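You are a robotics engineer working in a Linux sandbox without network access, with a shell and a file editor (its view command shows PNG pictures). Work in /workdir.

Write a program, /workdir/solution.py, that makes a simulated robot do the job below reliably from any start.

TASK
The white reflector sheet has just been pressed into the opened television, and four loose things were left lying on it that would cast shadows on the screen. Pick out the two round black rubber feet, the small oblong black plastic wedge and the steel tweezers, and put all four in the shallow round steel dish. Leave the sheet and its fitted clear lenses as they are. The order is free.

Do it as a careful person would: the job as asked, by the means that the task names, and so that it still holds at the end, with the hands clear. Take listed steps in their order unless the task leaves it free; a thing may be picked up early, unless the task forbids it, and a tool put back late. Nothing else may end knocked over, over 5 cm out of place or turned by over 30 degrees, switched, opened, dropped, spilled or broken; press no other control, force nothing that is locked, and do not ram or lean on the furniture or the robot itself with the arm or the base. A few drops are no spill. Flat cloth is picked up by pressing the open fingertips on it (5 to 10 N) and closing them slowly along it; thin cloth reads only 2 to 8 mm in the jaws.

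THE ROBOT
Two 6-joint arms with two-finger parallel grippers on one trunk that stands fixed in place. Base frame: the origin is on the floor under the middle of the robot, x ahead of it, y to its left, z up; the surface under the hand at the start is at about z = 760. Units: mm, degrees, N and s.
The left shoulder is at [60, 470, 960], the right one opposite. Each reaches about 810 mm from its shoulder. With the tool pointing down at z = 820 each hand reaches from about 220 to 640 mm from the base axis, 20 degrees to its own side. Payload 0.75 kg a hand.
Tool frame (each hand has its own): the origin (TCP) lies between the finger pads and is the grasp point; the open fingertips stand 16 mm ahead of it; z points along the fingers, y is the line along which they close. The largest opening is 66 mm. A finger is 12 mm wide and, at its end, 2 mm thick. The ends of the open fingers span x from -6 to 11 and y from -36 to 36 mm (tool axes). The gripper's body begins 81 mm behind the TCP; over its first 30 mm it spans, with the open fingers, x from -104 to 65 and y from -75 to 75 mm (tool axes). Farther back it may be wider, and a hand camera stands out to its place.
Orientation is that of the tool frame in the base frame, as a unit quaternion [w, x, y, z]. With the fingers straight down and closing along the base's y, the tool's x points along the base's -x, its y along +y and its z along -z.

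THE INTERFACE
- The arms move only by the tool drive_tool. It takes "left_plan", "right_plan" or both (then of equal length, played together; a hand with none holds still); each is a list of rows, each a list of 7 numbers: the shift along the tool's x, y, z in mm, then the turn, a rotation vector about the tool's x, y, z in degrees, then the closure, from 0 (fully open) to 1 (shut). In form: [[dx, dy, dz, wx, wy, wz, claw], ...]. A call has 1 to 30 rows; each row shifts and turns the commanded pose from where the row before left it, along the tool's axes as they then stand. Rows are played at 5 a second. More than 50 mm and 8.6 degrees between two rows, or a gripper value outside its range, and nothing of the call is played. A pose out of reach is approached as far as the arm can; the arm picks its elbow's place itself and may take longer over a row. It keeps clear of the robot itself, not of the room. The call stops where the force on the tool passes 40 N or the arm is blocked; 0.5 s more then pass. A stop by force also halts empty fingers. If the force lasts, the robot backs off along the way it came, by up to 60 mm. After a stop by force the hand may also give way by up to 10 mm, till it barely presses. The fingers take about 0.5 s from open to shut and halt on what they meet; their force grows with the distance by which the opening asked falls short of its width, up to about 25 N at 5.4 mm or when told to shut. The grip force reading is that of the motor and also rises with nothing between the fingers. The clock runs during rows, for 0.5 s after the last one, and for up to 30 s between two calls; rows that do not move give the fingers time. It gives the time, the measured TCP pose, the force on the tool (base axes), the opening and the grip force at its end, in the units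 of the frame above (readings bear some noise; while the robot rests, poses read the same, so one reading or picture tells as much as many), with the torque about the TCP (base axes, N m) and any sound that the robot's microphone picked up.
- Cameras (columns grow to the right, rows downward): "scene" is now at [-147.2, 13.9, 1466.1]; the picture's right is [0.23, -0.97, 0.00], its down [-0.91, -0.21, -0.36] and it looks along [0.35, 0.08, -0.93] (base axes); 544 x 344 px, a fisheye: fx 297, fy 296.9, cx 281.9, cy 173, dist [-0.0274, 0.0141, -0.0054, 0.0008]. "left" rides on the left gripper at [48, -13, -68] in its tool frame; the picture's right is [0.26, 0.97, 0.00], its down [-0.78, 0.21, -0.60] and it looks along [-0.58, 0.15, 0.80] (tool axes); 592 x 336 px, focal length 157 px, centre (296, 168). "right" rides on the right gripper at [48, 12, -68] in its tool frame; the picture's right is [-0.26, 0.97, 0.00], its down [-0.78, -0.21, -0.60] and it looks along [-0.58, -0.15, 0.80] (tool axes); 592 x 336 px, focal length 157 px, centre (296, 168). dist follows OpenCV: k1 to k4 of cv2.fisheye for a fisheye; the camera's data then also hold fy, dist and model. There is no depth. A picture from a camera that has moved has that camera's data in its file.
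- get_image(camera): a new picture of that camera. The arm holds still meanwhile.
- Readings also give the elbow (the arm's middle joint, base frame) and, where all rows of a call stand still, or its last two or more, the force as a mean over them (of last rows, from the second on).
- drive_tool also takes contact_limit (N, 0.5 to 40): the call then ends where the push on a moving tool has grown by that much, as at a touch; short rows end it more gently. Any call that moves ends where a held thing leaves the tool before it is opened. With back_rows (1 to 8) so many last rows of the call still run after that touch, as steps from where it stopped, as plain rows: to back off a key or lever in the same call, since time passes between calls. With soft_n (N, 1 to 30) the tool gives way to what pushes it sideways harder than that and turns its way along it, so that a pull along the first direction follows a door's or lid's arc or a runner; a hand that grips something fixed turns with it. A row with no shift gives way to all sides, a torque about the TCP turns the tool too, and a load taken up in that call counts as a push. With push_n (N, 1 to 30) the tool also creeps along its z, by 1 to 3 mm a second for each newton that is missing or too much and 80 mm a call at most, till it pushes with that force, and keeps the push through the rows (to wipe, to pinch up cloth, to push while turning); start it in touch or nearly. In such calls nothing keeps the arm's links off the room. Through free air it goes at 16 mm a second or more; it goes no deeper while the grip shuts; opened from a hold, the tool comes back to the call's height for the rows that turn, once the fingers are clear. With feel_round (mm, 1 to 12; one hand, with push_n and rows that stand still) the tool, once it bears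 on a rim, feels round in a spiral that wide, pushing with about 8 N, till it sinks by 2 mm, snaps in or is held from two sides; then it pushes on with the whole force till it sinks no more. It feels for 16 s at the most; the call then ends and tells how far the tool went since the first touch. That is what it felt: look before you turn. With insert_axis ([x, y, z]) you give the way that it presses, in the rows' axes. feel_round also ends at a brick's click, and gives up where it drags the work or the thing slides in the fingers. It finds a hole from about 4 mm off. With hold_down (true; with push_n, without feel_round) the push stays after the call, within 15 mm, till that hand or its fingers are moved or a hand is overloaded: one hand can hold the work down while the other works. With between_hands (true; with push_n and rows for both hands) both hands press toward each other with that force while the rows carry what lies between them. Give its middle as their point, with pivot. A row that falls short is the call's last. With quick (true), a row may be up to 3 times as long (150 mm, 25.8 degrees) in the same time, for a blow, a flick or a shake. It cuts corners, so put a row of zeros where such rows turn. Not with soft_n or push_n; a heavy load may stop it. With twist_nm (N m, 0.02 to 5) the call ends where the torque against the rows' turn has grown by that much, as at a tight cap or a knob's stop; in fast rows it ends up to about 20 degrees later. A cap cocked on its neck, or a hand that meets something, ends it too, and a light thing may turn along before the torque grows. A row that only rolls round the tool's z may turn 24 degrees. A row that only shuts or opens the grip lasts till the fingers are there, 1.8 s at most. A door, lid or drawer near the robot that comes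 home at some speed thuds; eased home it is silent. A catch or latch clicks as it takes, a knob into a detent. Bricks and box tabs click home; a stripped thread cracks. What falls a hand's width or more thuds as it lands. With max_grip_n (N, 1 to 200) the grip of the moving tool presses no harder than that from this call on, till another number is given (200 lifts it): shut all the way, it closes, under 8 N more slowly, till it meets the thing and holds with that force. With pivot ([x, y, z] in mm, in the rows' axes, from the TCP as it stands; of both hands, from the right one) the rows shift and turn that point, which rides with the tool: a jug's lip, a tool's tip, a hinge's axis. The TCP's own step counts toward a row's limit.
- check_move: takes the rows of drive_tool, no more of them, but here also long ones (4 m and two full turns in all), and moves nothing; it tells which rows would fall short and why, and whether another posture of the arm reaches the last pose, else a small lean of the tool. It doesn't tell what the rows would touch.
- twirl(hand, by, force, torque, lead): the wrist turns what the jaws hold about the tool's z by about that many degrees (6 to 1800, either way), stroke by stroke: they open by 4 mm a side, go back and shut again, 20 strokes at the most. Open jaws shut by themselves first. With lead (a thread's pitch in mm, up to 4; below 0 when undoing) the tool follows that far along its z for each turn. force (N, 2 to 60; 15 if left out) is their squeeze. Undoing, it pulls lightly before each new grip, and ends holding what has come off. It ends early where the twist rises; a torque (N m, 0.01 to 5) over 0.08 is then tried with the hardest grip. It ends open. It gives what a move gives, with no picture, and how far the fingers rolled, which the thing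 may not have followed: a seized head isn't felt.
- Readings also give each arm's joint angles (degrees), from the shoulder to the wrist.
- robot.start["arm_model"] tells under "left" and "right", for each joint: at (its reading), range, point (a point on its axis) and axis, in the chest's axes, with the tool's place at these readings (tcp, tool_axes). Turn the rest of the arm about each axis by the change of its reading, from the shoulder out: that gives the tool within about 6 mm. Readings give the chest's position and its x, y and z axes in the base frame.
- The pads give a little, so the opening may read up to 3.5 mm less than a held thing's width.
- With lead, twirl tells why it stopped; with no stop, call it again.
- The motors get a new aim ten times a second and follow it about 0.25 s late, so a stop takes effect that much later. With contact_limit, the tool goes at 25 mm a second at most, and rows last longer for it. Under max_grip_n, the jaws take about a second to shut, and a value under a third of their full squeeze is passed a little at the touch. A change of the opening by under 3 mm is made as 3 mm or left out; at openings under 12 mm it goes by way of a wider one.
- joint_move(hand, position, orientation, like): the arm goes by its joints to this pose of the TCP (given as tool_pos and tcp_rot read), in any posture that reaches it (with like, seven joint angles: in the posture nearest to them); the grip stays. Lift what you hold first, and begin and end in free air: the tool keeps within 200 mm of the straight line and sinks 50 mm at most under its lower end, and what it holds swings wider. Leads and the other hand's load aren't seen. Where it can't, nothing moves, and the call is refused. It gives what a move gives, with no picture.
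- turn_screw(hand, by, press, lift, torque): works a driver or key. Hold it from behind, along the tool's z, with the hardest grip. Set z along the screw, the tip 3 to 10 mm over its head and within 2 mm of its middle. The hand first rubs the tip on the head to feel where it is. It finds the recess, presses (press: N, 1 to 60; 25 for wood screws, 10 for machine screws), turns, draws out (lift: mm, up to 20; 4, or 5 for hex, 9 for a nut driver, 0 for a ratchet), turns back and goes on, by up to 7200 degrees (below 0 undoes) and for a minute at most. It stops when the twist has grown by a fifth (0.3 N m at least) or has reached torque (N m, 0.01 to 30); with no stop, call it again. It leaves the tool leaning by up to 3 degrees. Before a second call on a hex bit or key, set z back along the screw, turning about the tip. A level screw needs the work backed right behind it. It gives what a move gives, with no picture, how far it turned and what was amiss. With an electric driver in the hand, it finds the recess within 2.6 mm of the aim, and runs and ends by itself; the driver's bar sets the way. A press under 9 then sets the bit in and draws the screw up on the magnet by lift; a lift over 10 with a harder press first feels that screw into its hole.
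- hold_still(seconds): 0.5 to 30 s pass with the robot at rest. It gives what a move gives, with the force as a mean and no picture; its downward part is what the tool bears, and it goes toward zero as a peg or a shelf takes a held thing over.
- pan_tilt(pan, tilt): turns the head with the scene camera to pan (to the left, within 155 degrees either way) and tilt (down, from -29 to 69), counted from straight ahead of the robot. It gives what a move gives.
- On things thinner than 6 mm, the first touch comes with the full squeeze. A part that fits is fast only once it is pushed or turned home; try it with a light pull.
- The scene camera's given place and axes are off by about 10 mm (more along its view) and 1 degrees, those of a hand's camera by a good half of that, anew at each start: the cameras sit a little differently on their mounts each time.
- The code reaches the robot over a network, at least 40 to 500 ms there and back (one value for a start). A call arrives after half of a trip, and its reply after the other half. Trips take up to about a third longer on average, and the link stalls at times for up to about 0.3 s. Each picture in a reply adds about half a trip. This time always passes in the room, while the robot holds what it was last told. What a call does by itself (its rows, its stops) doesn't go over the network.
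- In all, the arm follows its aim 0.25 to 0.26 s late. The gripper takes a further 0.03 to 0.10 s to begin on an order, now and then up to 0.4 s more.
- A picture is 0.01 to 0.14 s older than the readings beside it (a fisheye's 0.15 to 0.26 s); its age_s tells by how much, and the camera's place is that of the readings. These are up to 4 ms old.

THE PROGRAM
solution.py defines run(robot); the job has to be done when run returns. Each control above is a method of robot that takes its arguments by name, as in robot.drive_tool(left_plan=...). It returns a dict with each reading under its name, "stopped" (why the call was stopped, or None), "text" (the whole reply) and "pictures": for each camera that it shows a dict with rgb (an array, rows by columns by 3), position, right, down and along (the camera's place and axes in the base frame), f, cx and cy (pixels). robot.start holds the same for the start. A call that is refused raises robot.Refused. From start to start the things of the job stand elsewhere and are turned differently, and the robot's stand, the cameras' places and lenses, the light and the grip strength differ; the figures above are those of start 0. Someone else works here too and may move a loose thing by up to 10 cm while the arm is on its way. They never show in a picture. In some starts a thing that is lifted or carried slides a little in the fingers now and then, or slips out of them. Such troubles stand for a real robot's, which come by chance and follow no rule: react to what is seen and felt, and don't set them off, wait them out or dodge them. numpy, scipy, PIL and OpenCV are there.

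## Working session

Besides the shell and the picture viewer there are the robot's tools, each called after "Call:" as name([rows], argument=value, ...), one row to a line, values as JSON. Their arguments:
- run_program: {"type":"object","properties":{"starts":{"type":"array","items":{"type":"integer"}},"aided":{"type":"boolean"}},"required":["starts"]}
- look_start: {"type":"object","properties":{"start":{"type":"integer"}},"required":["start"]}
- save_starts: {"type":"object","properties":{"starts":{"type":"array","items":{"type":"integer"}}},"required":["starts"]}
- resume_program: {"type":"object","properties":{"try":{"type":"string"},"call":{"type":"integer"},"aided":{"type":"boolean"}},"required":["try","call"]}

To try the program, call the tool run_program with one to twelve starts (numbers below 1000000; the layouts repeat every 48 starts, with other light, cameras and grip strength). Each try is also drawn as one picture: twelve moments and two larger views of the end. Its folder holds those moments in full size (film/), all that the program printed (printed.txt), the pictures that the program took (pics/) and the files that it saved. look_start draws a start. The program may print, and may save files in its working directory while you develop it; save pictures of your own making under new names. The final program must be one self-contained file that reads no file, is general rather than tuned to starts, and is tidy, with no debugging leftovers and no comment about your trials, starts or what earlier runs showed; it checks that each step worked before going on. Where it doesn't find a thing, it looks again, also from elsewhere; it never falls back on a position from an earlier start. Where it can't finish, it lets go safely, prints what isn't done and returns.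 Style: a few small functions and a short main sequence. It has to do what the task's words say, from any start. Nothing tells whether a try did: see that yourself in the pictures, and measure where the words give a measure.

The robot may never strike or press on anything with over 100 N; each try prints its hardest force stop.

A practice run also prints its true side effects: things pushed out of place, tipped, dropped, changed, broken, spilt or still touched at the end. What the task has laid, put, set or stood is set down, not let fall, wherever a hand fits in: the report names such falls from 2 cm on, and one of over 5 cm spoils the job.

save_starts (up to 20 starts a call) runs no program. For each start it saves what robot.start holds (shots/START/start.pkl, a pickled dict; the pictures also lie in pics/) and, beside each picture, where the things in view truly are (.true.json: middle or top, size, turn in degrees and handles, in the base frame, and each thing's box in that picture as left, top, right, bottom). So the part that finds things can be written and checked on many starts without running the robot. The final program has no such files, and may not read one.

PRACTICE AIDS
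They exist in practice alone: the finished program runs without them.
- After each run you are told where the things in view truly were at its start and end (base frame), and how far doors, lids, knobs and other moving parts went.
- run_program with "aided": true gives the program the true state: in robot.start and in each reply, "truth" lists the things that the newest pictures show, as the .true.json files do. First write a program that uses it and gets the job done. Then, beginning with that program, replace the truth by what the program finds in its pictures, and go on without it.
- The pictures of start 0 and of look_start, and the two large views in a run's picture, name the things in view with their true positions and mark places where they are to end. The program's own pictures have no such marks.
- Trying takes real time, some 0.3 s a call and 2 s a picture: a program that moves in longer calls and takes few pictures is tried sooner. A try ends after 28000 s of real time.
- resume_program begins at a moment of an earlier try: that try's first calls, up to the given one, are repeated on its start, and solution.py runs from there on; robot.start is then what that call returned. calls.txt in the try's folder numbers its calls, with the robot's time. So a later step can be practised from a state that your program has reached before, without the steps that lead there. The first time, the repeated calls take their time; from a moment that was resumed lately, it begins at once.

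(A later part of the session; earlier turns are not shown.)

Call:
run_program(starts=[84,90,105,212,313,1001,2024,3077,4500,7777,12345,54321], aided=false)

```text
start 84: the program ran to its end; ended at 494 s after 318 calls; force stops 0; side effects: none; picture: runs/041_start84/film.png
truly, at the start (base frame, mm): black plastic wedge middle [391.0, 50.0, 777.0], turned -83.0 degrees; steel screw dish middle [316.0, -152.0, 774.0], turned -26.0 degrees; rubber foot middle [400.0, 100.0, 776.0], turned -90.0 degrees; rubber foot middle [400.0, 140.0, 775.0], turned -88.0 degrees; steel tweezers middle [389.0, 192.0, 773.0], turned -4.0 degrees; white reflector sheet middle [401.0, 299.0, 782.0], its own corners [[201.0, 648.0, 809.0], [201.0, -48.0, 809.0], [602.0, -48.0, 808.0], [602.0, 648.0, 808.0]], 100% lying open; opened television middle [400.0, 298.0, 788.0], turned -90.0 degrees; sprung leg of the steel tweezers middle [388.0, 192.0, 776.0], turned to 3.4 degrees (shut 0.0, open 4.0); red probe of the LED tester middle [550.0, -173.0, 766.0], turned -98.0 degrees; red lead of the LED tester middle [581.0, 294.0, 764.0]; heart pattern blanket middle [585.0, 193.0, 761.0], its own corners [[210.0, 683.0, 761.0], [210.0, -265.0, 761.0], [960.0, -265.0, 761.0], [960.0, 532.0, 761.0]], 100% lying open; black probe of the LED tester middle [580.0, -173.0, 766.0], turned -98.0 degrees; black stand foot of the television middle [664.0, 429.0, 768.0], turned -164.0 degrees
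truly, at the end (base frame, mm): black plastic wedge middle [316.0, -166.0, 770.0], turned -158.0 degrees; steel screw dish middle [313.0, -141.0, 774.0], turned -29.0 degrees; rubber foot middle [328.0, -129.0, 770.0], turned -112.0 degrees; rubber foot middle [295.0, -132.0, 770.0], turned -103.0 degrees; steel tweezers middle [340.0, -135.0, 782.0], turned 24.0 degrees; white reflector sheet middle [402.0, 299.0, 782.0], its own corners [[201.0, 647.0, 809.0], [203.0, -49.0, 808.0], [603.0, -47.0, 811.0], [602.0, 648.0, 809.0]], 100% lying open; opened television middle [400.0, 298.0, 788.0], turned -90.0 degrees; sprung leg of the steel tweezers middle [339.0, -135.0, 785.0], turned to 3.4 degrees (shut 0.0, open 4.0); red probe of the LED tester middle [550.0, -173.0, 766.0], turned -98.0 degrees; black probe of the LED tester middle [580.0, -173.0, 766.0], turned -98.0 degrees; black lead of the multimeter middle [349.0, 688.0, 746.0]; heart pattern blanket middle [585.0, 193.0, 761.0], its own corners [[210.0, 683.0, 761.0], [210.0, -265.0, 761.0], [960.0, -265.0, 761.0], [960.0, 532.0, 761.0]], 100% lying open; black stand foot of the television middle [664.0, 429.0, 768.0], turned -164.0 degrees; white diffuser plate middle [585.0, -595.0, 761.0], turned 0.0 degrees
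truly, parts that move: sprung leg of the steel tweezers turns from 0 (shut) to 4 (open) degrees: 3.4 at the start, 2.4 to 3.6 on the way, 3.4 at the end
Trying again: the right hand does not hold the tweezers
All four things lie in the dish.

start 90: the program ran to its end; ended at 410 s after 307 calls; force stops 0; side effects: none; picture: runs/041_start90/film.png
truly, at the start (base frame, mm): black plastic wedge middle [491.0, 0.0, 777.0], turned -85.0 degrees; steel screw dish middle [410.0, -212.0, 774.0], turned 102.0 degrees; rubber foot middle [500.0, 49.0, 776.0], turned -89.0 degrees; rubber foot middle [500.0, 90.0, 775.0], turned -89.0 degrees; steel tweezers middle [489.0, 142.0, 773.0], turned -4.0 degrees; sprung leg of the steel tweezers middle [488.0, 142.0, 776.0], turned to 3.4 degrees (shut 0.0, open 4.0); white reflector sheet middle [501.0, 249.0, 782.0], its own corners [[301.0, 598.0, 809.0], [301.0, -98.0, 809.0], [702.0, -98.0, 808.0], [702.0, 598.0, 808.0]], 100% lying open; opened television middle [500.0, 248.0, 788.0], turned -90.0 degrees; red probe of the LED tester middle [650.0, -223.0, 766.0], turned -98.0 degrees; black probe of the LED tester middle [680.0, -223.0, 766.0], turned -98.0 degrees
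truly, at the end (base frame, mm): black plastic wedge middle [422.0, -224.0, 770.0], turned -166.0 degrees; steel screw dish middle [408.0, -205.0, 774.0], turned 103.0 degrees; rubber foot middle [397.0, -194.0, 770.0], turned -135.0 degrees; steel tweezers middle [430.0, -198.0, 781.0], turned 20.0 degrees; sprung leg of the steel tweezers middle [429.0, -199.0, 784.0], turned to 3.4 degrees (shut 0.0, open 4.0); white reflector sheet middle [503.0, 250.0, 782.0], its own corners [[301.0, 598.0, 808.0], [304.0, -98.0, 808.0], [705.0, -96.0, 809.0], [702.0, 600.0, 809.0]], 100% lying open; opened television middle [501.0, 249.0, 788.0], turned -90.0 degrees; black lead of the multimeter middle [449.0, 638.0, 746.0]; red lead of the multimeter middle [489.0, 639.0, 758.0]; red probe of the LED tester middle [650.0, -223.0, 766.0], turned -98.0 degrees; black probe of the LED tester middle [680.0, -223.0, 766.0], turned -98.0 degrees
truly, parts that move: sprung leg of the steel tweezers turns from 0 (shut) to 4 (open) degrees: 3.4 at the start, 2.3 to 3.6 on the way, 3.4 at the end; top drawer of the chest slides from 0 (shut) to 380 (open) mm: 0 at the start, 0 to 0 on the way, 0 at the end
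All four things lie in the dish.

start 105: the program ran to its end; ended at 450 s after 352 calls; force stops 0; side effects: none; picture: runs/041_start105/film.png
truly, at the start (base frame, mm): black plastic wedge middle [491.0, 0.0, 777.0], turned -83.0 degrees; steel screw dish middle [542.0, -270.0, 774.0], turned 153.0 degrees; rubber foot middle [500.0, 50.0, 776.0], turned -91.0 degrees; rubber foot middle [500.0, 90.0, 775.0], turned -87.0 degrees; steel tweezers middle [489.0, 142.0, 773.0], turned -4.0 degrees; sprung leg of the steel tweezers middle [488.0, 142.0, 776.0], turned to 3.4 degrees (shut 0.0, open 4.0); white reflector sheet middle [501.0, 249.0, 782.0], its own corners [[301.0, 598.0, 809.0], [301.0, -98.0, 809.0], [702.0, -98.0, 808.0], [702.0, 598.0, 808.0]], 100% lying open; opened television middle [500.0, 248.0, 788.0], turned -90.0 degrees; heart pattern blanket middle [685.0, 143.0, 761.0], its own corners [[310.0, 633.0, 761.0], [310.0, -315.0, 761.0], [1060.0, -315.0, 761.0], [1060.0, 482.0, 761.0]], 100% lying open
truly, at the end (base frame, mm): black plastic wedge middle [545.0, -288.0, 770.0], turned 20.0 degrees; steel screw dish middle [537.0, -267.0, 774.0], turned 155.0 degrees; rubber foot middle [523.0, -255.0, 770.0], turned -100.0 degrees; steel tweezers middle [564.0, -256.0, 782.0], turned 20.0 degrees; sprung leg of the steel tweezers middle [563.0, -256.0, 785.0], turned to 3.4 degrees (shut 0.0, open 4.0); white reflector sheet middle [502.0, 250.0, 782.0], its own corners [[302.0, 598.0, 808.0], [302.0, -98.0, 808.0], [703.0, -97.0, 809.0], [702.0, 599.0, 809.0]], 100% lying open; opened television middle [500.0, 248.0, 788.0], turned -90.0 degrees; black lead of the multimeter middle [449.0, 638.0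, 746.0]; red lead of the multimeter middle [489.0, 639.0, 758.0]; red probe of the LED tester middle [650.0, -223.0, 766.0], turned -98.0 degrees; black probe of the LED tester middle [680.0, -223.0, 766.0], turned -98.0 degrees
truly, parts that move: sprung leg of the steel tweezers turns from 0 (shut) to 4 (open) degrees: 3.4 at the start, 3.3 to 3.6 on the way, 3.4 at the end; top drawer of the chest slides from 0 (shut) to 380 (open) mm: 0 at the start, 0 to 0 on the way, 0 at the end
Trying again: the left hand does not hold the tweezers
All four things lie in the dish.

start 212: the program ran to its end; ended at 390 s after 325 calls; force stops 0; side effects: none; picture: runs/041_start212/film.png
truly, at the start (base frame, mm): steel screw dish middle [532.0, -175.0, 774.0], turned -140.0 degrees; steel tweezers middle [489.0, 192.0, 773.0], turned -4.0 degrees; sprung leg of the steel tweezers middle [488.0, 192.0, 776.0], turned to 3.4 degrees (shut 0.0, open 4.0); white reflector sheet middle [501.0, 299.0, 782.0], its own corners [[301.0, 648.0, 809.0], [301.0, -48.0, 809.0], [702.0, -48.0, 808.0], [702.0, 648.0, 808.0]], 100% lying open; opened television middle [500.0, 298.0, 788.0], turned -90.0 degrees; red probe of the LED tester middle [650.0, -173.0, 766.0], turned -98.0 degrees; black probe of the LED tester middle [680.0, -173.0, 766.0], turned -98.0 degrees
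truly, at the end (base frame, mm): black plastic wedge middle [547.0, -199.0, 770.0], turned 34.0 degrees; steel screw dish middle [536.0, -178.0, 774.0], turned -132.0 degrees; rubber foot middle [519.0, -168.0, 770.0], turned -86.0 degrees; steel tweezers middle [557.0, -167.0, 781.0], turned 25.0 degrees; white reflector sheet middle [502.0, 299.0, 782.0], its own corners [[300.0, 646.0, 809.0], [304.0, -50.0, 808.0], [704.0, -47.0, 811.0], [701.0, 649.0, 808.0]], 100% lying open; opened television middle [501.0, 299.0, 788.0], turned -90.0 degrees; sprung leg of the steel tweezers middle [556.0, -167.0, 784.0], turned to 3.4 degrees (shut 0.0, open 4.0); black lead of the multimeter middle [449.0, 688.0, 746.0]; red probe of the LED tester middle [650.0, -173.0, 766.0], turned -98.0 degrees; red lead of the multimeter middle [489.0, 689.0, 758.0]
truly, parts that move: sprung leg of the steel tweezers turns from 0 (shut) to 4 (open) degrees: 3.4 at the start, 2 to 3.4 on the way, 3.4 at the end; top drawer of the chest slides from 0 (shut) to 380 (open) mm: 0 at the start, 0 to 0 on the way, 0 at the end
All four things lie in the dish.

start 313: the program ran to its end; ended at 495 s after 403 calls; force stops 0; side effects: none; picture: runs/041_start313/film.png
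truly, at the start (base frame, mm): black plastic wedge middle [491.0, 50.0, 777.0], turned -83.0 degrees; steel screw dish middle [465.0, -205.0, 774.0], turned -72.0 degrees; rubber foot middle [500.0, 100.0, 776.0], turned -90.0 degrees; rubber foot middle [500.0, 140.0, 775.0], turned -88.0 degrees; steel tweezers middle [489.0, 192.0, 773.0], turned -4.0 degrees; sprung leg of the steel tweezers middle [488.0, 192.0, 776.0], turned to 3.4 degrees (shut 0.0, open 4.0); white reflector sheet middle [501.0, 299.0, 782.0], its own corners [[301.0, 648.0, 809.0], [301.0, -48.0, 809.0], [702.0, -48.0, 808.0], [702.0, 648.0, 808.0]], 100% lying open; opened television middle [500.0, 298.0, 788.0], turned -90.0 degrees; red probe of the LED tester middle [650.0, -172.0, 766.0], turned -98.0 degrees; black probe of the LED tester middle [680.0, -172.0, 766.0], turned -98.0 degrees; heart pattern blanket middle [685.0, 193.0, 761.0], its own corners [[310.0, 683.0, 761.0], [310.0, -265.0, 761.0], [1060.0, -265.0, 761.0], [1060.0, 532.0, 761.0]], 100% lying open
truly, at the end (base frame, mm): black plastic wedge middle [481.0, -223.0, 770.0], turned 27.0 degrees; steel screw dish middle [472.0, -206.0, 774.0], turned -72.0 degrees; rubber foot middle [480.0, -192.0, 770.0], turned -4.0 degrees; rubber foot middle [451.0, -195.0, 770.0], turned -39.0 degrees; steel tweezers middle [493.0, -196.0, 781.0], turned 26.0 degrees; sprung leg of the steel tweezers middle [492.0, -196.0, 784.0], turned to 3.4 degrees (shut 0.0, open 4.0); white reflector sheet middle [503.0, 303.0, 782.0], its own corners [[299.0, 649.0, 808.0], [307.0, -47.0, 808.0], [708.0, -42.0, 809.0], [699.0, 654.0, 808.0]], 100% lying open; opened television middle [502.0, 302.0, 788.0], turned -89.0 degrees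; red probe of the LED tester middle [650.0, -172.0, 766.0], turned -98.0 degrees; black lead of the multimeter middle [449.0, 688.0, 746.0]; red lead of the multimeter middle [489.0, 690.0, 758.0]; black probe of the LED tester middle [680.0, -172.0, 766.0], turned -98.0 degrees
truly, parts that move: sprung leg of the steel tweezers turns from 0 (shut) to 4 (open) degrees: 3.4 at the start, 3.3 to 3.4 on the way, 3.4 at the end; top drawer of the chest slides from 0 (shut) to 380 (open) mm: 0 at the start, 0 to 0 on the way, 0 at the end
Trying again: the wedge is not where it was
Trying again: the foot is not where it was
All four things lie in the dish.

start 1001: the program ran to its end; ended at 534 s after 330 calls; force stops 0; side effects: none; picture: runs/041_start1001/film.png
truly, at the start (base frame, mm): black plastic wedge middle [441.0, 50.0, 777.0], turned -83.0 degrees; steel screw dish middle [403.0, -184.0, 774.0], turned -48.0 degrees; rubber foot middle [450.0, 100.0, 776.0], turned -89.0 degrees; rubber foot middle [450.0, 140.0, 775.0], turned -89.0 degrees; steel tweezers middle [439.0, 192.0, 773.0], turned -4.0 degrees; sprung leg of the steel tweezers middle [438.0, 192.0, 776.0], turned to 3.4 degrees (shut 0.0, open 4.0); red probe of the LED tester middle [600.0, -172.0, 766.0], turned -98.0 degrees; white reflector sheet middle [451.0, 299.0, 782.0], its own corners [[251.0, 648.0, 809.0], [251.0, -48.0, 809.0], [652.0, -48.0, 808.0], [652.0, 648.0, 808.0]], 100% lying open; opened television middle [450.0, 298.0, 788.0], turned -90.0 degrees; black probe of the LED tester middle [630.0, -172.0, 766.0], turned -98.0 degrees; heart pattern blanket middle [635.0, 193.0, 761.0], its own corners [[260.0, 683.0, 761.0], [260.0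, -265.0, 761.0], [1010.0, -265.0, 761.0], [1010.0, 532.0, 761.0]], 100% lying open
truly, at the end (base frame, mm): black plastic wedge middle [405.0, -208.0, 770.0], turned 24.0 degrees; steel screw dish middle [400.0, -186.0, 774.0], turned -48.0 degrees; steel tweezers middle [421.0, -177.0, 781.0], turned 22.0 degrees; sprung leg of the steel tweezers middle [420.0, -177.0, 784.0], turned to 3.4 degrees (shut 0.0, open 4.0); white reflector sheet middle [451.0, 300.0, 782.0], its own corners [[251.0, 649.0, 808.0], [250.0, -47.0, 809.0], [651.0, -47.0, 808.0], [652.0, 648.0, 809.0]], 100% lying open; opened television middle [450.0, 298.0, 788.0], turned -90.0 degrees; red probe of the LED tester middle [600.0, -172.0, 766.0], turned -98.0 degrees; black probe of the LED tester middle [630.0, -172.0, 766.0], turned -98.0 degrees; black lead of the multimeter middle [399.0, 688.0, 746.0]; red lead of the multimeter middle [439.0, 690.0, 758.0]; heart pattern blanket middle [635.0, 193.0, 761.0], its own corners [[260.0, 683.0, 761.0], [260.0, -265.0, 761.0], [1010.0, -265.0, 761.0], [1010.0, 532.0, 761.0]], 100% lying open
truly, parts that move: sprung leg of the steel tweezers turns from 0 (shut) to 4 (open) degrees: 3.4 at the start, 1.7 to 3.4 on the way, 3.4 at the end; top drawer of the chest slides from 0 (shut) to 380 (open) mm: 0 at the start, 0 to 0 on the way, 0 at the end
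All four things lie in the dish.

start 2024: the program ran to its end; ended at 387 s after 328 calls; force stops 0; side effects: none; picture: runs/041_start2024/film.png
truly, at the start (base frame, mm): black plastic wedge middle [441.0, 50.0, 777.0], turned -83.0 degrees; steel screw dish middle [448.0, -141.0, 774.0], turned 73.0 degrees; rubber foot middle [450.0, 100.0, 776.0], turned -91.0 degrees; rubber foot middle [450.0, 140.0, 775.0], turned -88.0 degrees; steel tweezers middle [439.0, 192.0, 773.0], turned -4.0 degrees; sprung leg of the steel tweezers middle [438.0, 192.0, 776.0], turned to 3.4 degrees (shut 0.0, open 4.0); white reflector sheet middle [451.0, 299.0, 782.0], its own corners [[251.0, 648.0, 809.0], [251.0, -48.0, 809.0], [652.0, -48.0, 808.0], [652.0, 648.0, 808.0]], 100% lying open; opened television middle [450.0, 298.0, 788.0], turned -90.0 degrees; heart pattern blanket middle [635.0, 193.0, 761.0], its own corners [[260.0, 683.0, 761.0], [260.0, -265.0, 761.0], [1010.0, -265.0, 761.0], [1010.0, 532.0, 761.0]], 100% lying open; red probe of the LED tester middle [600.0, -172.0, 766.0], turned -98.0 degrees
truly, at the end (base frame, mm): black plastic wedge middle [465.0, -164.0, 770.0], turned 7.0 degrees; steel screw dish middle [453.0, -140.0, 774.0], turned 73.0 degrees; steel tweezers middle [484.0, -131.0, 783.0], turned 23.0 degrees; white reflector sheet middle [452.0, 300.0, 782.0], its own corners [[251.0, 648.0, 808.0], [252.0, -48.0, 809.0], [652.0, -47.0, 808.0], [652.0, 649.0, 809.0]], 100% lying open; opened television middle [450.0, 298.0, 788.0], turned -90.0 degrees; sprung leg of the steel tweezers middle [483.0, -131.0, 786.0], turned to 3.4 degrees (shut 0.0, open 4.0); red probe of the LED tester middle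 [600.0, -172.0, 766.0], turned -98.0 degrees; black lead of the multimeter middle [399.0, 688.0, 746.0]; black probe of the LED tester middle [630.0, -172.0, 766.0], turned -98.0 degrees; red lead of the multimeter middle [439.0, 690.0, 758.0]; heart pattern blanket middle [635.0, 193.0, 761.0], its own corners [[260.0, 683.0, 761.0], [260.0, -265.0, 761.0], [1010.0, -265.0, 761.0], [1010.0, 532.0, 761.0]], 100% lying open
truly, parts that move: sprung leg of the steel tweezers turns from 0 (shut) to 4 (open) degrees: 3.4 at the start, 2.6 to 3.6 on the way, 3.4 at the end; top drawer of the chest slides from 0 (shut) to 380 (open) mm: 0 at the start, 0 to 0 on the way, 0 at the end
All four things lie in the dish.

start 3077: the program ran to its end; ended at 257 s after 220 calls; force stops 0; side effects: none; picture: runs/041_start3077/film.png
truly, at the start (base frame, mm): black plastic wedge middle [441.0, -50.0, 776.0], turned -84.0 degrees; steel screw dish middle [390.0, -222.0, 774.0], turned -4.0 degrees; rubber foot middle [450.0, 0.0, 776.0], turned -90.0 degrees; rubber foot middle [450.0, 40.0, 775.0], turned -89.0 degrees; steel tweezers middle [439.0, 92.0, 773.0], turned -4.0 degrees; white reflector sheet middle [451.0, 199.0, 782.0], its own corners [[251.0, 548.0, 809.0], [251.0, -148.0, 809.0], [652.0, -148.0, 808.0], [652.0, 548.0, 808.0]], 100% lying open; opened television middle [450.0, 198.0, 788.0], turned -90.0 degrees; sprung leg of the steel tweezers middle [438.0, 92.0, 776.0], turned to 3.4 degrees (shut 0.0, open 4.0); heart pattern blanket middle [635.0, 93.0, 761.0], its own corners [[260.0, 583.0, 761.0], [260.0, -365.0, 761.0], [1010.0, -365.0, 761.0], [1010.0, 432.0, 761.0]], 100% lying open; black stand foot of the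 television middle [714.0, 329.0, 768.0], turned -164.0 degrees
truly, at the end (base frame, mm): black plastic wedge middle [405.0, -243.0, 770.0], turned -156.0 degrees; steel screw dish middle [395.0, -224.0, 774.0], turned -4.0 degrees; rubber foot middle [404.0, -206.0, 770.0], turned -114.0 degrees; rubber foot middle [378.0, -212.0, 770.0], turned -118.0 degrees; steel tweezers middle [422.0, -216.0, 782.0], turned 25.0 degrees; sprung leg of the steel tweezers middle [421.0, -216.0, 785.0], turned to 3.4 degrees (shut 0.0, open 4.0); white reflector sheet middle [452.0, 200.0, 782.0], its own corners [[251.0, 549.0, 808.0], [252.0, -147.0, 808.0], [653.0, -147.0, 809.0], [652.0, 549.0, 809.0]], 100% lying open; opened television middle [450.0, 199.0, 788.0], turned -90.0 degrees; black lead of the multimeter middle [399.0, 588.0, 746.0]; red probe of the multimeter middle [423.0, 604.0, 764.0], turned 0.0 degrees; red lead of the multimeter middle [439.0, 589.0, 758.0]; red probe of the LED tester middle [600.0, -273.0, 766.0], turned -98.0 degrees; black probe of the LED tester middle [630.0, -273.0, 766.0], turned -98.0 degrees
truly, parts that move: sprung leg of the steel tweezers turns from 0 (shut) to 4 (open) degrees: 3.4 at the start, 3.3 to 3.4 on the way, 3.4 at the end; top drawer of the chest slides from 0 (shut) to 380 (open) mm: 0 at the start, 0 to 0 on the way, 0 at the end
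All four things lie in the dish.

start 4500: the program ran to its end; ended at 364 s after 311 calls; force stops 0; side effects: none; picture: runs/041_start4500/film.png
truly, at the start (base frame, mm): black plastic wedge middle [391.0, 50.0, 777.0], turned -83.0 degrees; steel screw dish middle [316.0, -152.0, 774.0], turned -26.0 degrees; rubber foot middle [400.0, 100.0, 776.0], turned -90.0 degrees; rubber foot middle [400.0, 140.0, 775.0], turned -88.0 degrees; steel tweezers middle [389.0, 192.0, 773.0], turned -4.0 degrees; sprung leg of the steel tweezers middle [388.0, 192.0, 776.0], turned to 3.4 degrees (shut 0.0, open 4.0); white reflector sheet middle [401.0, 299.0, 782.0], its own corners [[201.0, 648.0, 809.0], [201.0, -48.0, 809.0], [602.0, -48.0, 808.0], [602.0, 648.0, 808.0]], 100% lying open; opened television middle [400.0, 298.0, 788.0], turned -90.0 degrees; red probe of the LED tester middle [550.0, -172.0, 766.0], turned -98.0 degrees; heart pattern blanket middle [585.0, 193.0, 761.0], its own corners [[210.0, 683.0, 761.0], [210.0, -265.0, 761.0], [960.0, -265.0, 761.0], [960.0, 532.0, 761.0]], 100% lying open; black probe of the LED tester middle [580.0, -172.0, 766.0], turned -98.0 degrees
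truly, at the end (base frame, mm): black plastic wedge middle [310.0, -167.0, 770.0], turned -167.0 degrees; steel screw dish middle [311.0, -137.0, 774.0], turned -30.0 degrees; rubber foot middle [327.0, -134.0, 770.0], turned -107.0 degrees; rubber foot middle [299.0, -129.0, 770.0], turned -105.0 degrees; steel tweezers middle [335.0, -131.0, 781.0], turned 19.0 degrees; white reflector sheet middle [402.0, 299.0, 782.0], its own corners [[201.0, 647.0, 809.0], [203.0, -49.0, 808.0], [603.0, -47.0, 811.0], [602.0, 648.0, 808.0]], 100% lying open; opened television middle [400.0, 299.0, 788.0], turned -90.0 degrees; sprung leg of the steel tweezers middle [334.0, -132.0, 785.0], turned to 3.4 degrees (shut 0.0, open 4.0); red probe of the LED tester middle [550.0, -172.0, 766.0], turned -98.0 degrees; black probe of the LED tester middle [580.0, -172.0, 766.0], turned -98.0 degrees; black lead of the multimeter middle [349.0, 688.0, 746.0]; heart pattern blanket middle [585.0, 193.0, 761.0], its own corners [[210.0, 683.0, 761.0], [210.0, -265.0, 761.0], [960.0, -265.0, 761.0], [960.0, 532.0, 761.0]], 100% lying open; black stand foot of the television middle [664.0, 429.0, 768.0], turned -164.0 degrees; white diffuser plate middle [585.0, -595.0, 761.0], turned 0.0 degrees
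truly, parts that move: sprung leg of the steel tweezers turns from 0 (shut) to 4 (open) degrees: 3.4 at the start, 1.7 to 3.4 on the way, 3.4 at the end
All four things lie in the dish.

start 7777: the program ran to its end; ended at 311 s after 248 calls; force stops 0; side effects: none; picture: runs/041_start7777/film.png
truly, at the start (base frame, mm): black plastic wedge middle [441.0, -50.0, 776.0], turned -82.0 degrees; steel screw dish middle [431.0, -352.0, 774.0], turned -123.0 degrees; rubber foot middle [450.0, -1.0, 776.0], turned -90.0 degrees; rubber foot middle [450.0, 40.0, 775.0], turned -89.0 degrees; steel tweezers middle [439.0, 92.0, 773.0], turned -4.0 degrees; sprung leg of the steel tweezers middle [438.0, 92.0, 776.0], turned to 3.4 degrees (shut 0.0, open 4.0); white reflector sheet middle [451.0, 199.0, 782.0], its own corners [[251.0, 548.0, 809.0], [251.0, -148.0, 809.0], [652.0, -148.0, 808.0], [652.0, 548.0, 808.0]], 100% lying open; opened television middle [450.0, 198.0, 788.0], turned -90.0 degrees; heart pattern blanket middle [635.0, 93.0, 761.0], its own corners [[260.0, 583.0, 761.0], [260.0, -365.0, 761.0], [1010.0, -365.0, 761.0], [1010.0, 432.0, 761.0]], 100% lying open; red probe of the LED tester middle [600.0, -273.0, 766.0], turned -98.0 degrees; black probe of the LED tester middle [630.0, -273.0, 766.0], turned -98.0 degrees
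truly, at the end (base frame, mm): black plastic wedge middle [434.0, -373.0, 770.0], turned -159.0 degrees; steel screw dish middle [434.0, -351.0, 774.0], turned -122.0 degrees; rubber foot middle [446.0, -338.0, 770.0], turned -113.0 degrees; rubber foot middle [416.0, -339.0, 770.0], turned -121.0 degrees; steel tweezers middle [462.0, -347.0, 782.0], turned 19.0 degrees; sprung leg of the steel tweezers middle [461.0, -348.0, 785.0], turned to 3.4 degrees (shut 0.0, open 4.0); white reflector sheet middle [452.0, 200.0, 782.0], its own corners [[252.0, 549.0, 808.0], [252.0, -147.0, 808.0], [653.0, -147.0, 809.0], [652.0, 549.0, 809.0]], 100% lying open; opened television middle [450.0, 198.0, 788.0], turned -90.0 degrees; black lead of the multimeter middle [399.0, 588.0, 746.0]; red lead of the multimeter middle [439.0, 589.0, 758.0]; red probe of the LED tester middle [600.0, -273.0, 766.0], turned -98.0 degrees; black probe of the LED tester middle [630.0, -273.0, 766.0], turned -98.0 degrees
truly, parts that move: sprung leg of the steel tweezers turns from 0 (shut) to 4 (open) degrees: 3.4 at the start, 2.6 to 3.6 on the way, 3.4 at the end; top drawer of the chest slides from 0 (shut) to 380 (open) mm: 0 at the start, 0 to 0 on the way, 0 at the end
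Trying again: the right arm stopped: stopped in row 6 (right hand): the held thing left the tool; the commanded pose is now the measured one
All four things lie in the dish.

start 12345: the program ran to its end; ended at 471 s after 366 calls; force stops 0; side effects: none; picture: runs/041_start12345/film.png
truly, at the start (base frame, mm): steel screw dish middle [542.0, -270.0, 774.0], turned 153.0 degrees; steel tweezers middle [489.0, 142.0, 773.0], turned -4.0 degrees; sprung leg of the steel tweezers middle [488.0, 142.0, 776.0], turned to 3.4 degrees (shut 0.0, open 4.0); white reflector sheet middle [501.0, 249.0, 782.0], its own corners [[301.0, 598.0, 809.0], [301.0, -98.0, 809.0], [702.0, -98.0, 808.0], [702.0, 598.0, 808.0]], 100% lying open; opened television middle [500.0, 248.0, 788.0], turned -90.0 degrees; red probe of the LED tester middle [650.0, -222.0, 766.0], turned -98.0 degrees
truly, at the end (base frame, mm): black plastic wedge middle [541.0, -294.0, 770.0], turned 20.0 degrees; steel screw dish middle [536.0, -269.0, 774.0], turned 155.0 degrees; rubber foot middle [521.0, -258.0, 770.0], turned -23.0 degrees; steel tweezers middle [557.0, -261.0, 781.0], turned 20.0 degrees; sprung leg of the steel tweezers middle [556.0, -261.0, 784.0], turned to 3.4 degrees (shut 0.0, open 4.0); white reflector sheet middle [503.0, 249.0, 782.0], its own corners [[301.0, 597.0, 808.0], [304.0, -99.0, 808.0], [704.0, -97.0, 810.0], [702.0, 598.0, 809.0]], 100% lying open; opened television middle [501.0, 249.0, 788.0], turned -90.0 degrees; black lead of the multimeter middle [449.0, 638.0, 746.0]; red lead of the multimeter middle [489.0, 640.0, 758.0]; red probe of the LED tester middle [650.0, -222.0, 766.0], turned -98.0 degrees; black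 probe of the LED tester middle [680.0, -222.0, 766.0], turned -98.0 degrees
truly, parts that move: sprung leg of the steel tweezers turns from 0 (shut) to 4 (open) degrees: 3.4 at the start, 2.8 to 3.4 on the way, 3.4 at the end; top drawer of the chest slides from 0 (shut) to 380 (open) mm: 0 at the start, 0 to 0 on the way, 0 at the end
All four things lie in the dish.

start 54321: the program ran to its end; ended at 304 s after 277 calls; force stops 0; side effects: none; picture: runs/041_start54321/film.png
truly, at the start (base frame, mm): black plastic wedge middle [441.0, 0.0, 777.0], turned -84.0 degrees; steel screw dish middle [411.0, -266.0, 774.0], turned -135.0 degrees; rubber foot middle [450.0, 50.0, 776.0], turned -90.0 degrees; rubber foot middle [450.0, 90.0, 775.0], turned -88.0 degrees; steel tweezers middle [439.0, 142.0, 773.0], turned -4.0 degrees; sprung leg of the steel tweezers middle [438.0, 142.0, 776.0], turned to 3.4 degrees (shut 0.0, open 4.0); white reflector sheet middle [451.0, 249.0, 782.0], its own corners [[251.0, 598.0, 809.0], [251.0, -98.0, 809.0], [652.0, -98.0, 808.0], [652.0, 598.0, 808.0]], 100% lying open; opened television middle [450.0, 248.0, 788.0], turned -90.0 degrees; red probe of the LED tester middle [600.0, -223.0, 766.0], turned -98.0 degrees; black probe of the LED tester middle [630.0, -223.0, 766.0], turned -98.0 degrees
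truly, at the end (base frame, mm): black plastic wedge middle [424.0, -306.0, 770.0], turned -163.0 degrees; steel screw dish middle [420.0, -277.0, 774.0], turned -132.0 degrees; rubber foot middle [432.0, -258.0, 770.0], turned -115.0 degrees; rubber foot middle [400.0, -263.0, 770.0], turned -87.0 degrees; steel tweezers middle [447.0, -265.0, 782.0], turned 28.0 degrees; sprung leg of the steel tweezers middle [446.0, -265.0, 785.0], turned to 3.4 degrees (shut 0.0, open 4.0); white reflector sheet middle [452.0, 250.0, 782.0], its own corners [[251.0, 599.0, 809.0], [252.0, -97.0, 808.0], [653.0, -96.0, 810.0], [652.0, 600.0, 808.0]], 100% lying open; opened television middle [450.0, 249.0, 788.0], turned -90.0 degrees; red probe of the LED tester middle [600.0, -223.0, 766.0], turned -98.0 degrees; black lead of the multimeter middle [399.0, 638.0, 746.0]; red lead of the multimeter middle [439.0, 639.0, 758.0]; black probe of the LED tester middle [630.0, -223.0, 766.0], turned -98.0 degrees
truly, parts that move: sprung leg of the steel tweezers turns from 0 (shut) to 4 (open) degrees: 3.4 at the start, 3.3 to 3.6 on the way, 3.4 at the end; top drawer of the chest slides from 0 (shut) to 380 (open) mm: 0 at the start, 0 to 0 on the way, 0 at the end; second drawer of the chest slides from 0 (shut) to 380 (open) mm: 0 at the start, 0 to 0 on the way, 0 at the end
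All four things lie in the dish.
```

```bash
cd /workdir && python dev/ends.py 041_start84 041_start90 041_start105 041_start212 041_start313 041_start1001 041_start2024 041_start3077 041_start4500 041_start7777 041_start12345 041_start54321 && python -c "
from PIL import Image
im=Image.open('dev/m.png'); print(im.size)
im.resize((int(im.width*0.72),int(im.height*0.72))).save('dev/m_small.png')
"; cat dev/ends.py; ls
```

```text
(1960, 1800)
import sys,glob,cv2,numpy as np
ims=[]
for r in sys.argv[1:]:
    P=sorted(glob.glob(f'runs/{r}/pics/*.png'))
    a=cv2.imread([p for p in P if 'right' in p][-1]);b=cv2.imread([p for p in P if 'scene' in p][-1])
    a=cv2.resize(a[0:200,170:410],(360,300),interpolation=cv2.INTER_CUBIC);b=cv2.resize(b[85:235,110:420],(620,300),interpolation=cv2.INTER_CUBIC)
    o=np.hstack([a,b]);cv2.putText(o,r,(3,290),0,.6,(0,255,0),2);ims.append(o)
while len(ims)%2: ims.append(0*ims[0])
cv2.imwrite('dev/m.png',np.vstack([np.hstack(ims[i:i+2]) for i in range(0,len(ims),2)]))
dev
pics
runs
shots
solution.py
start0
```

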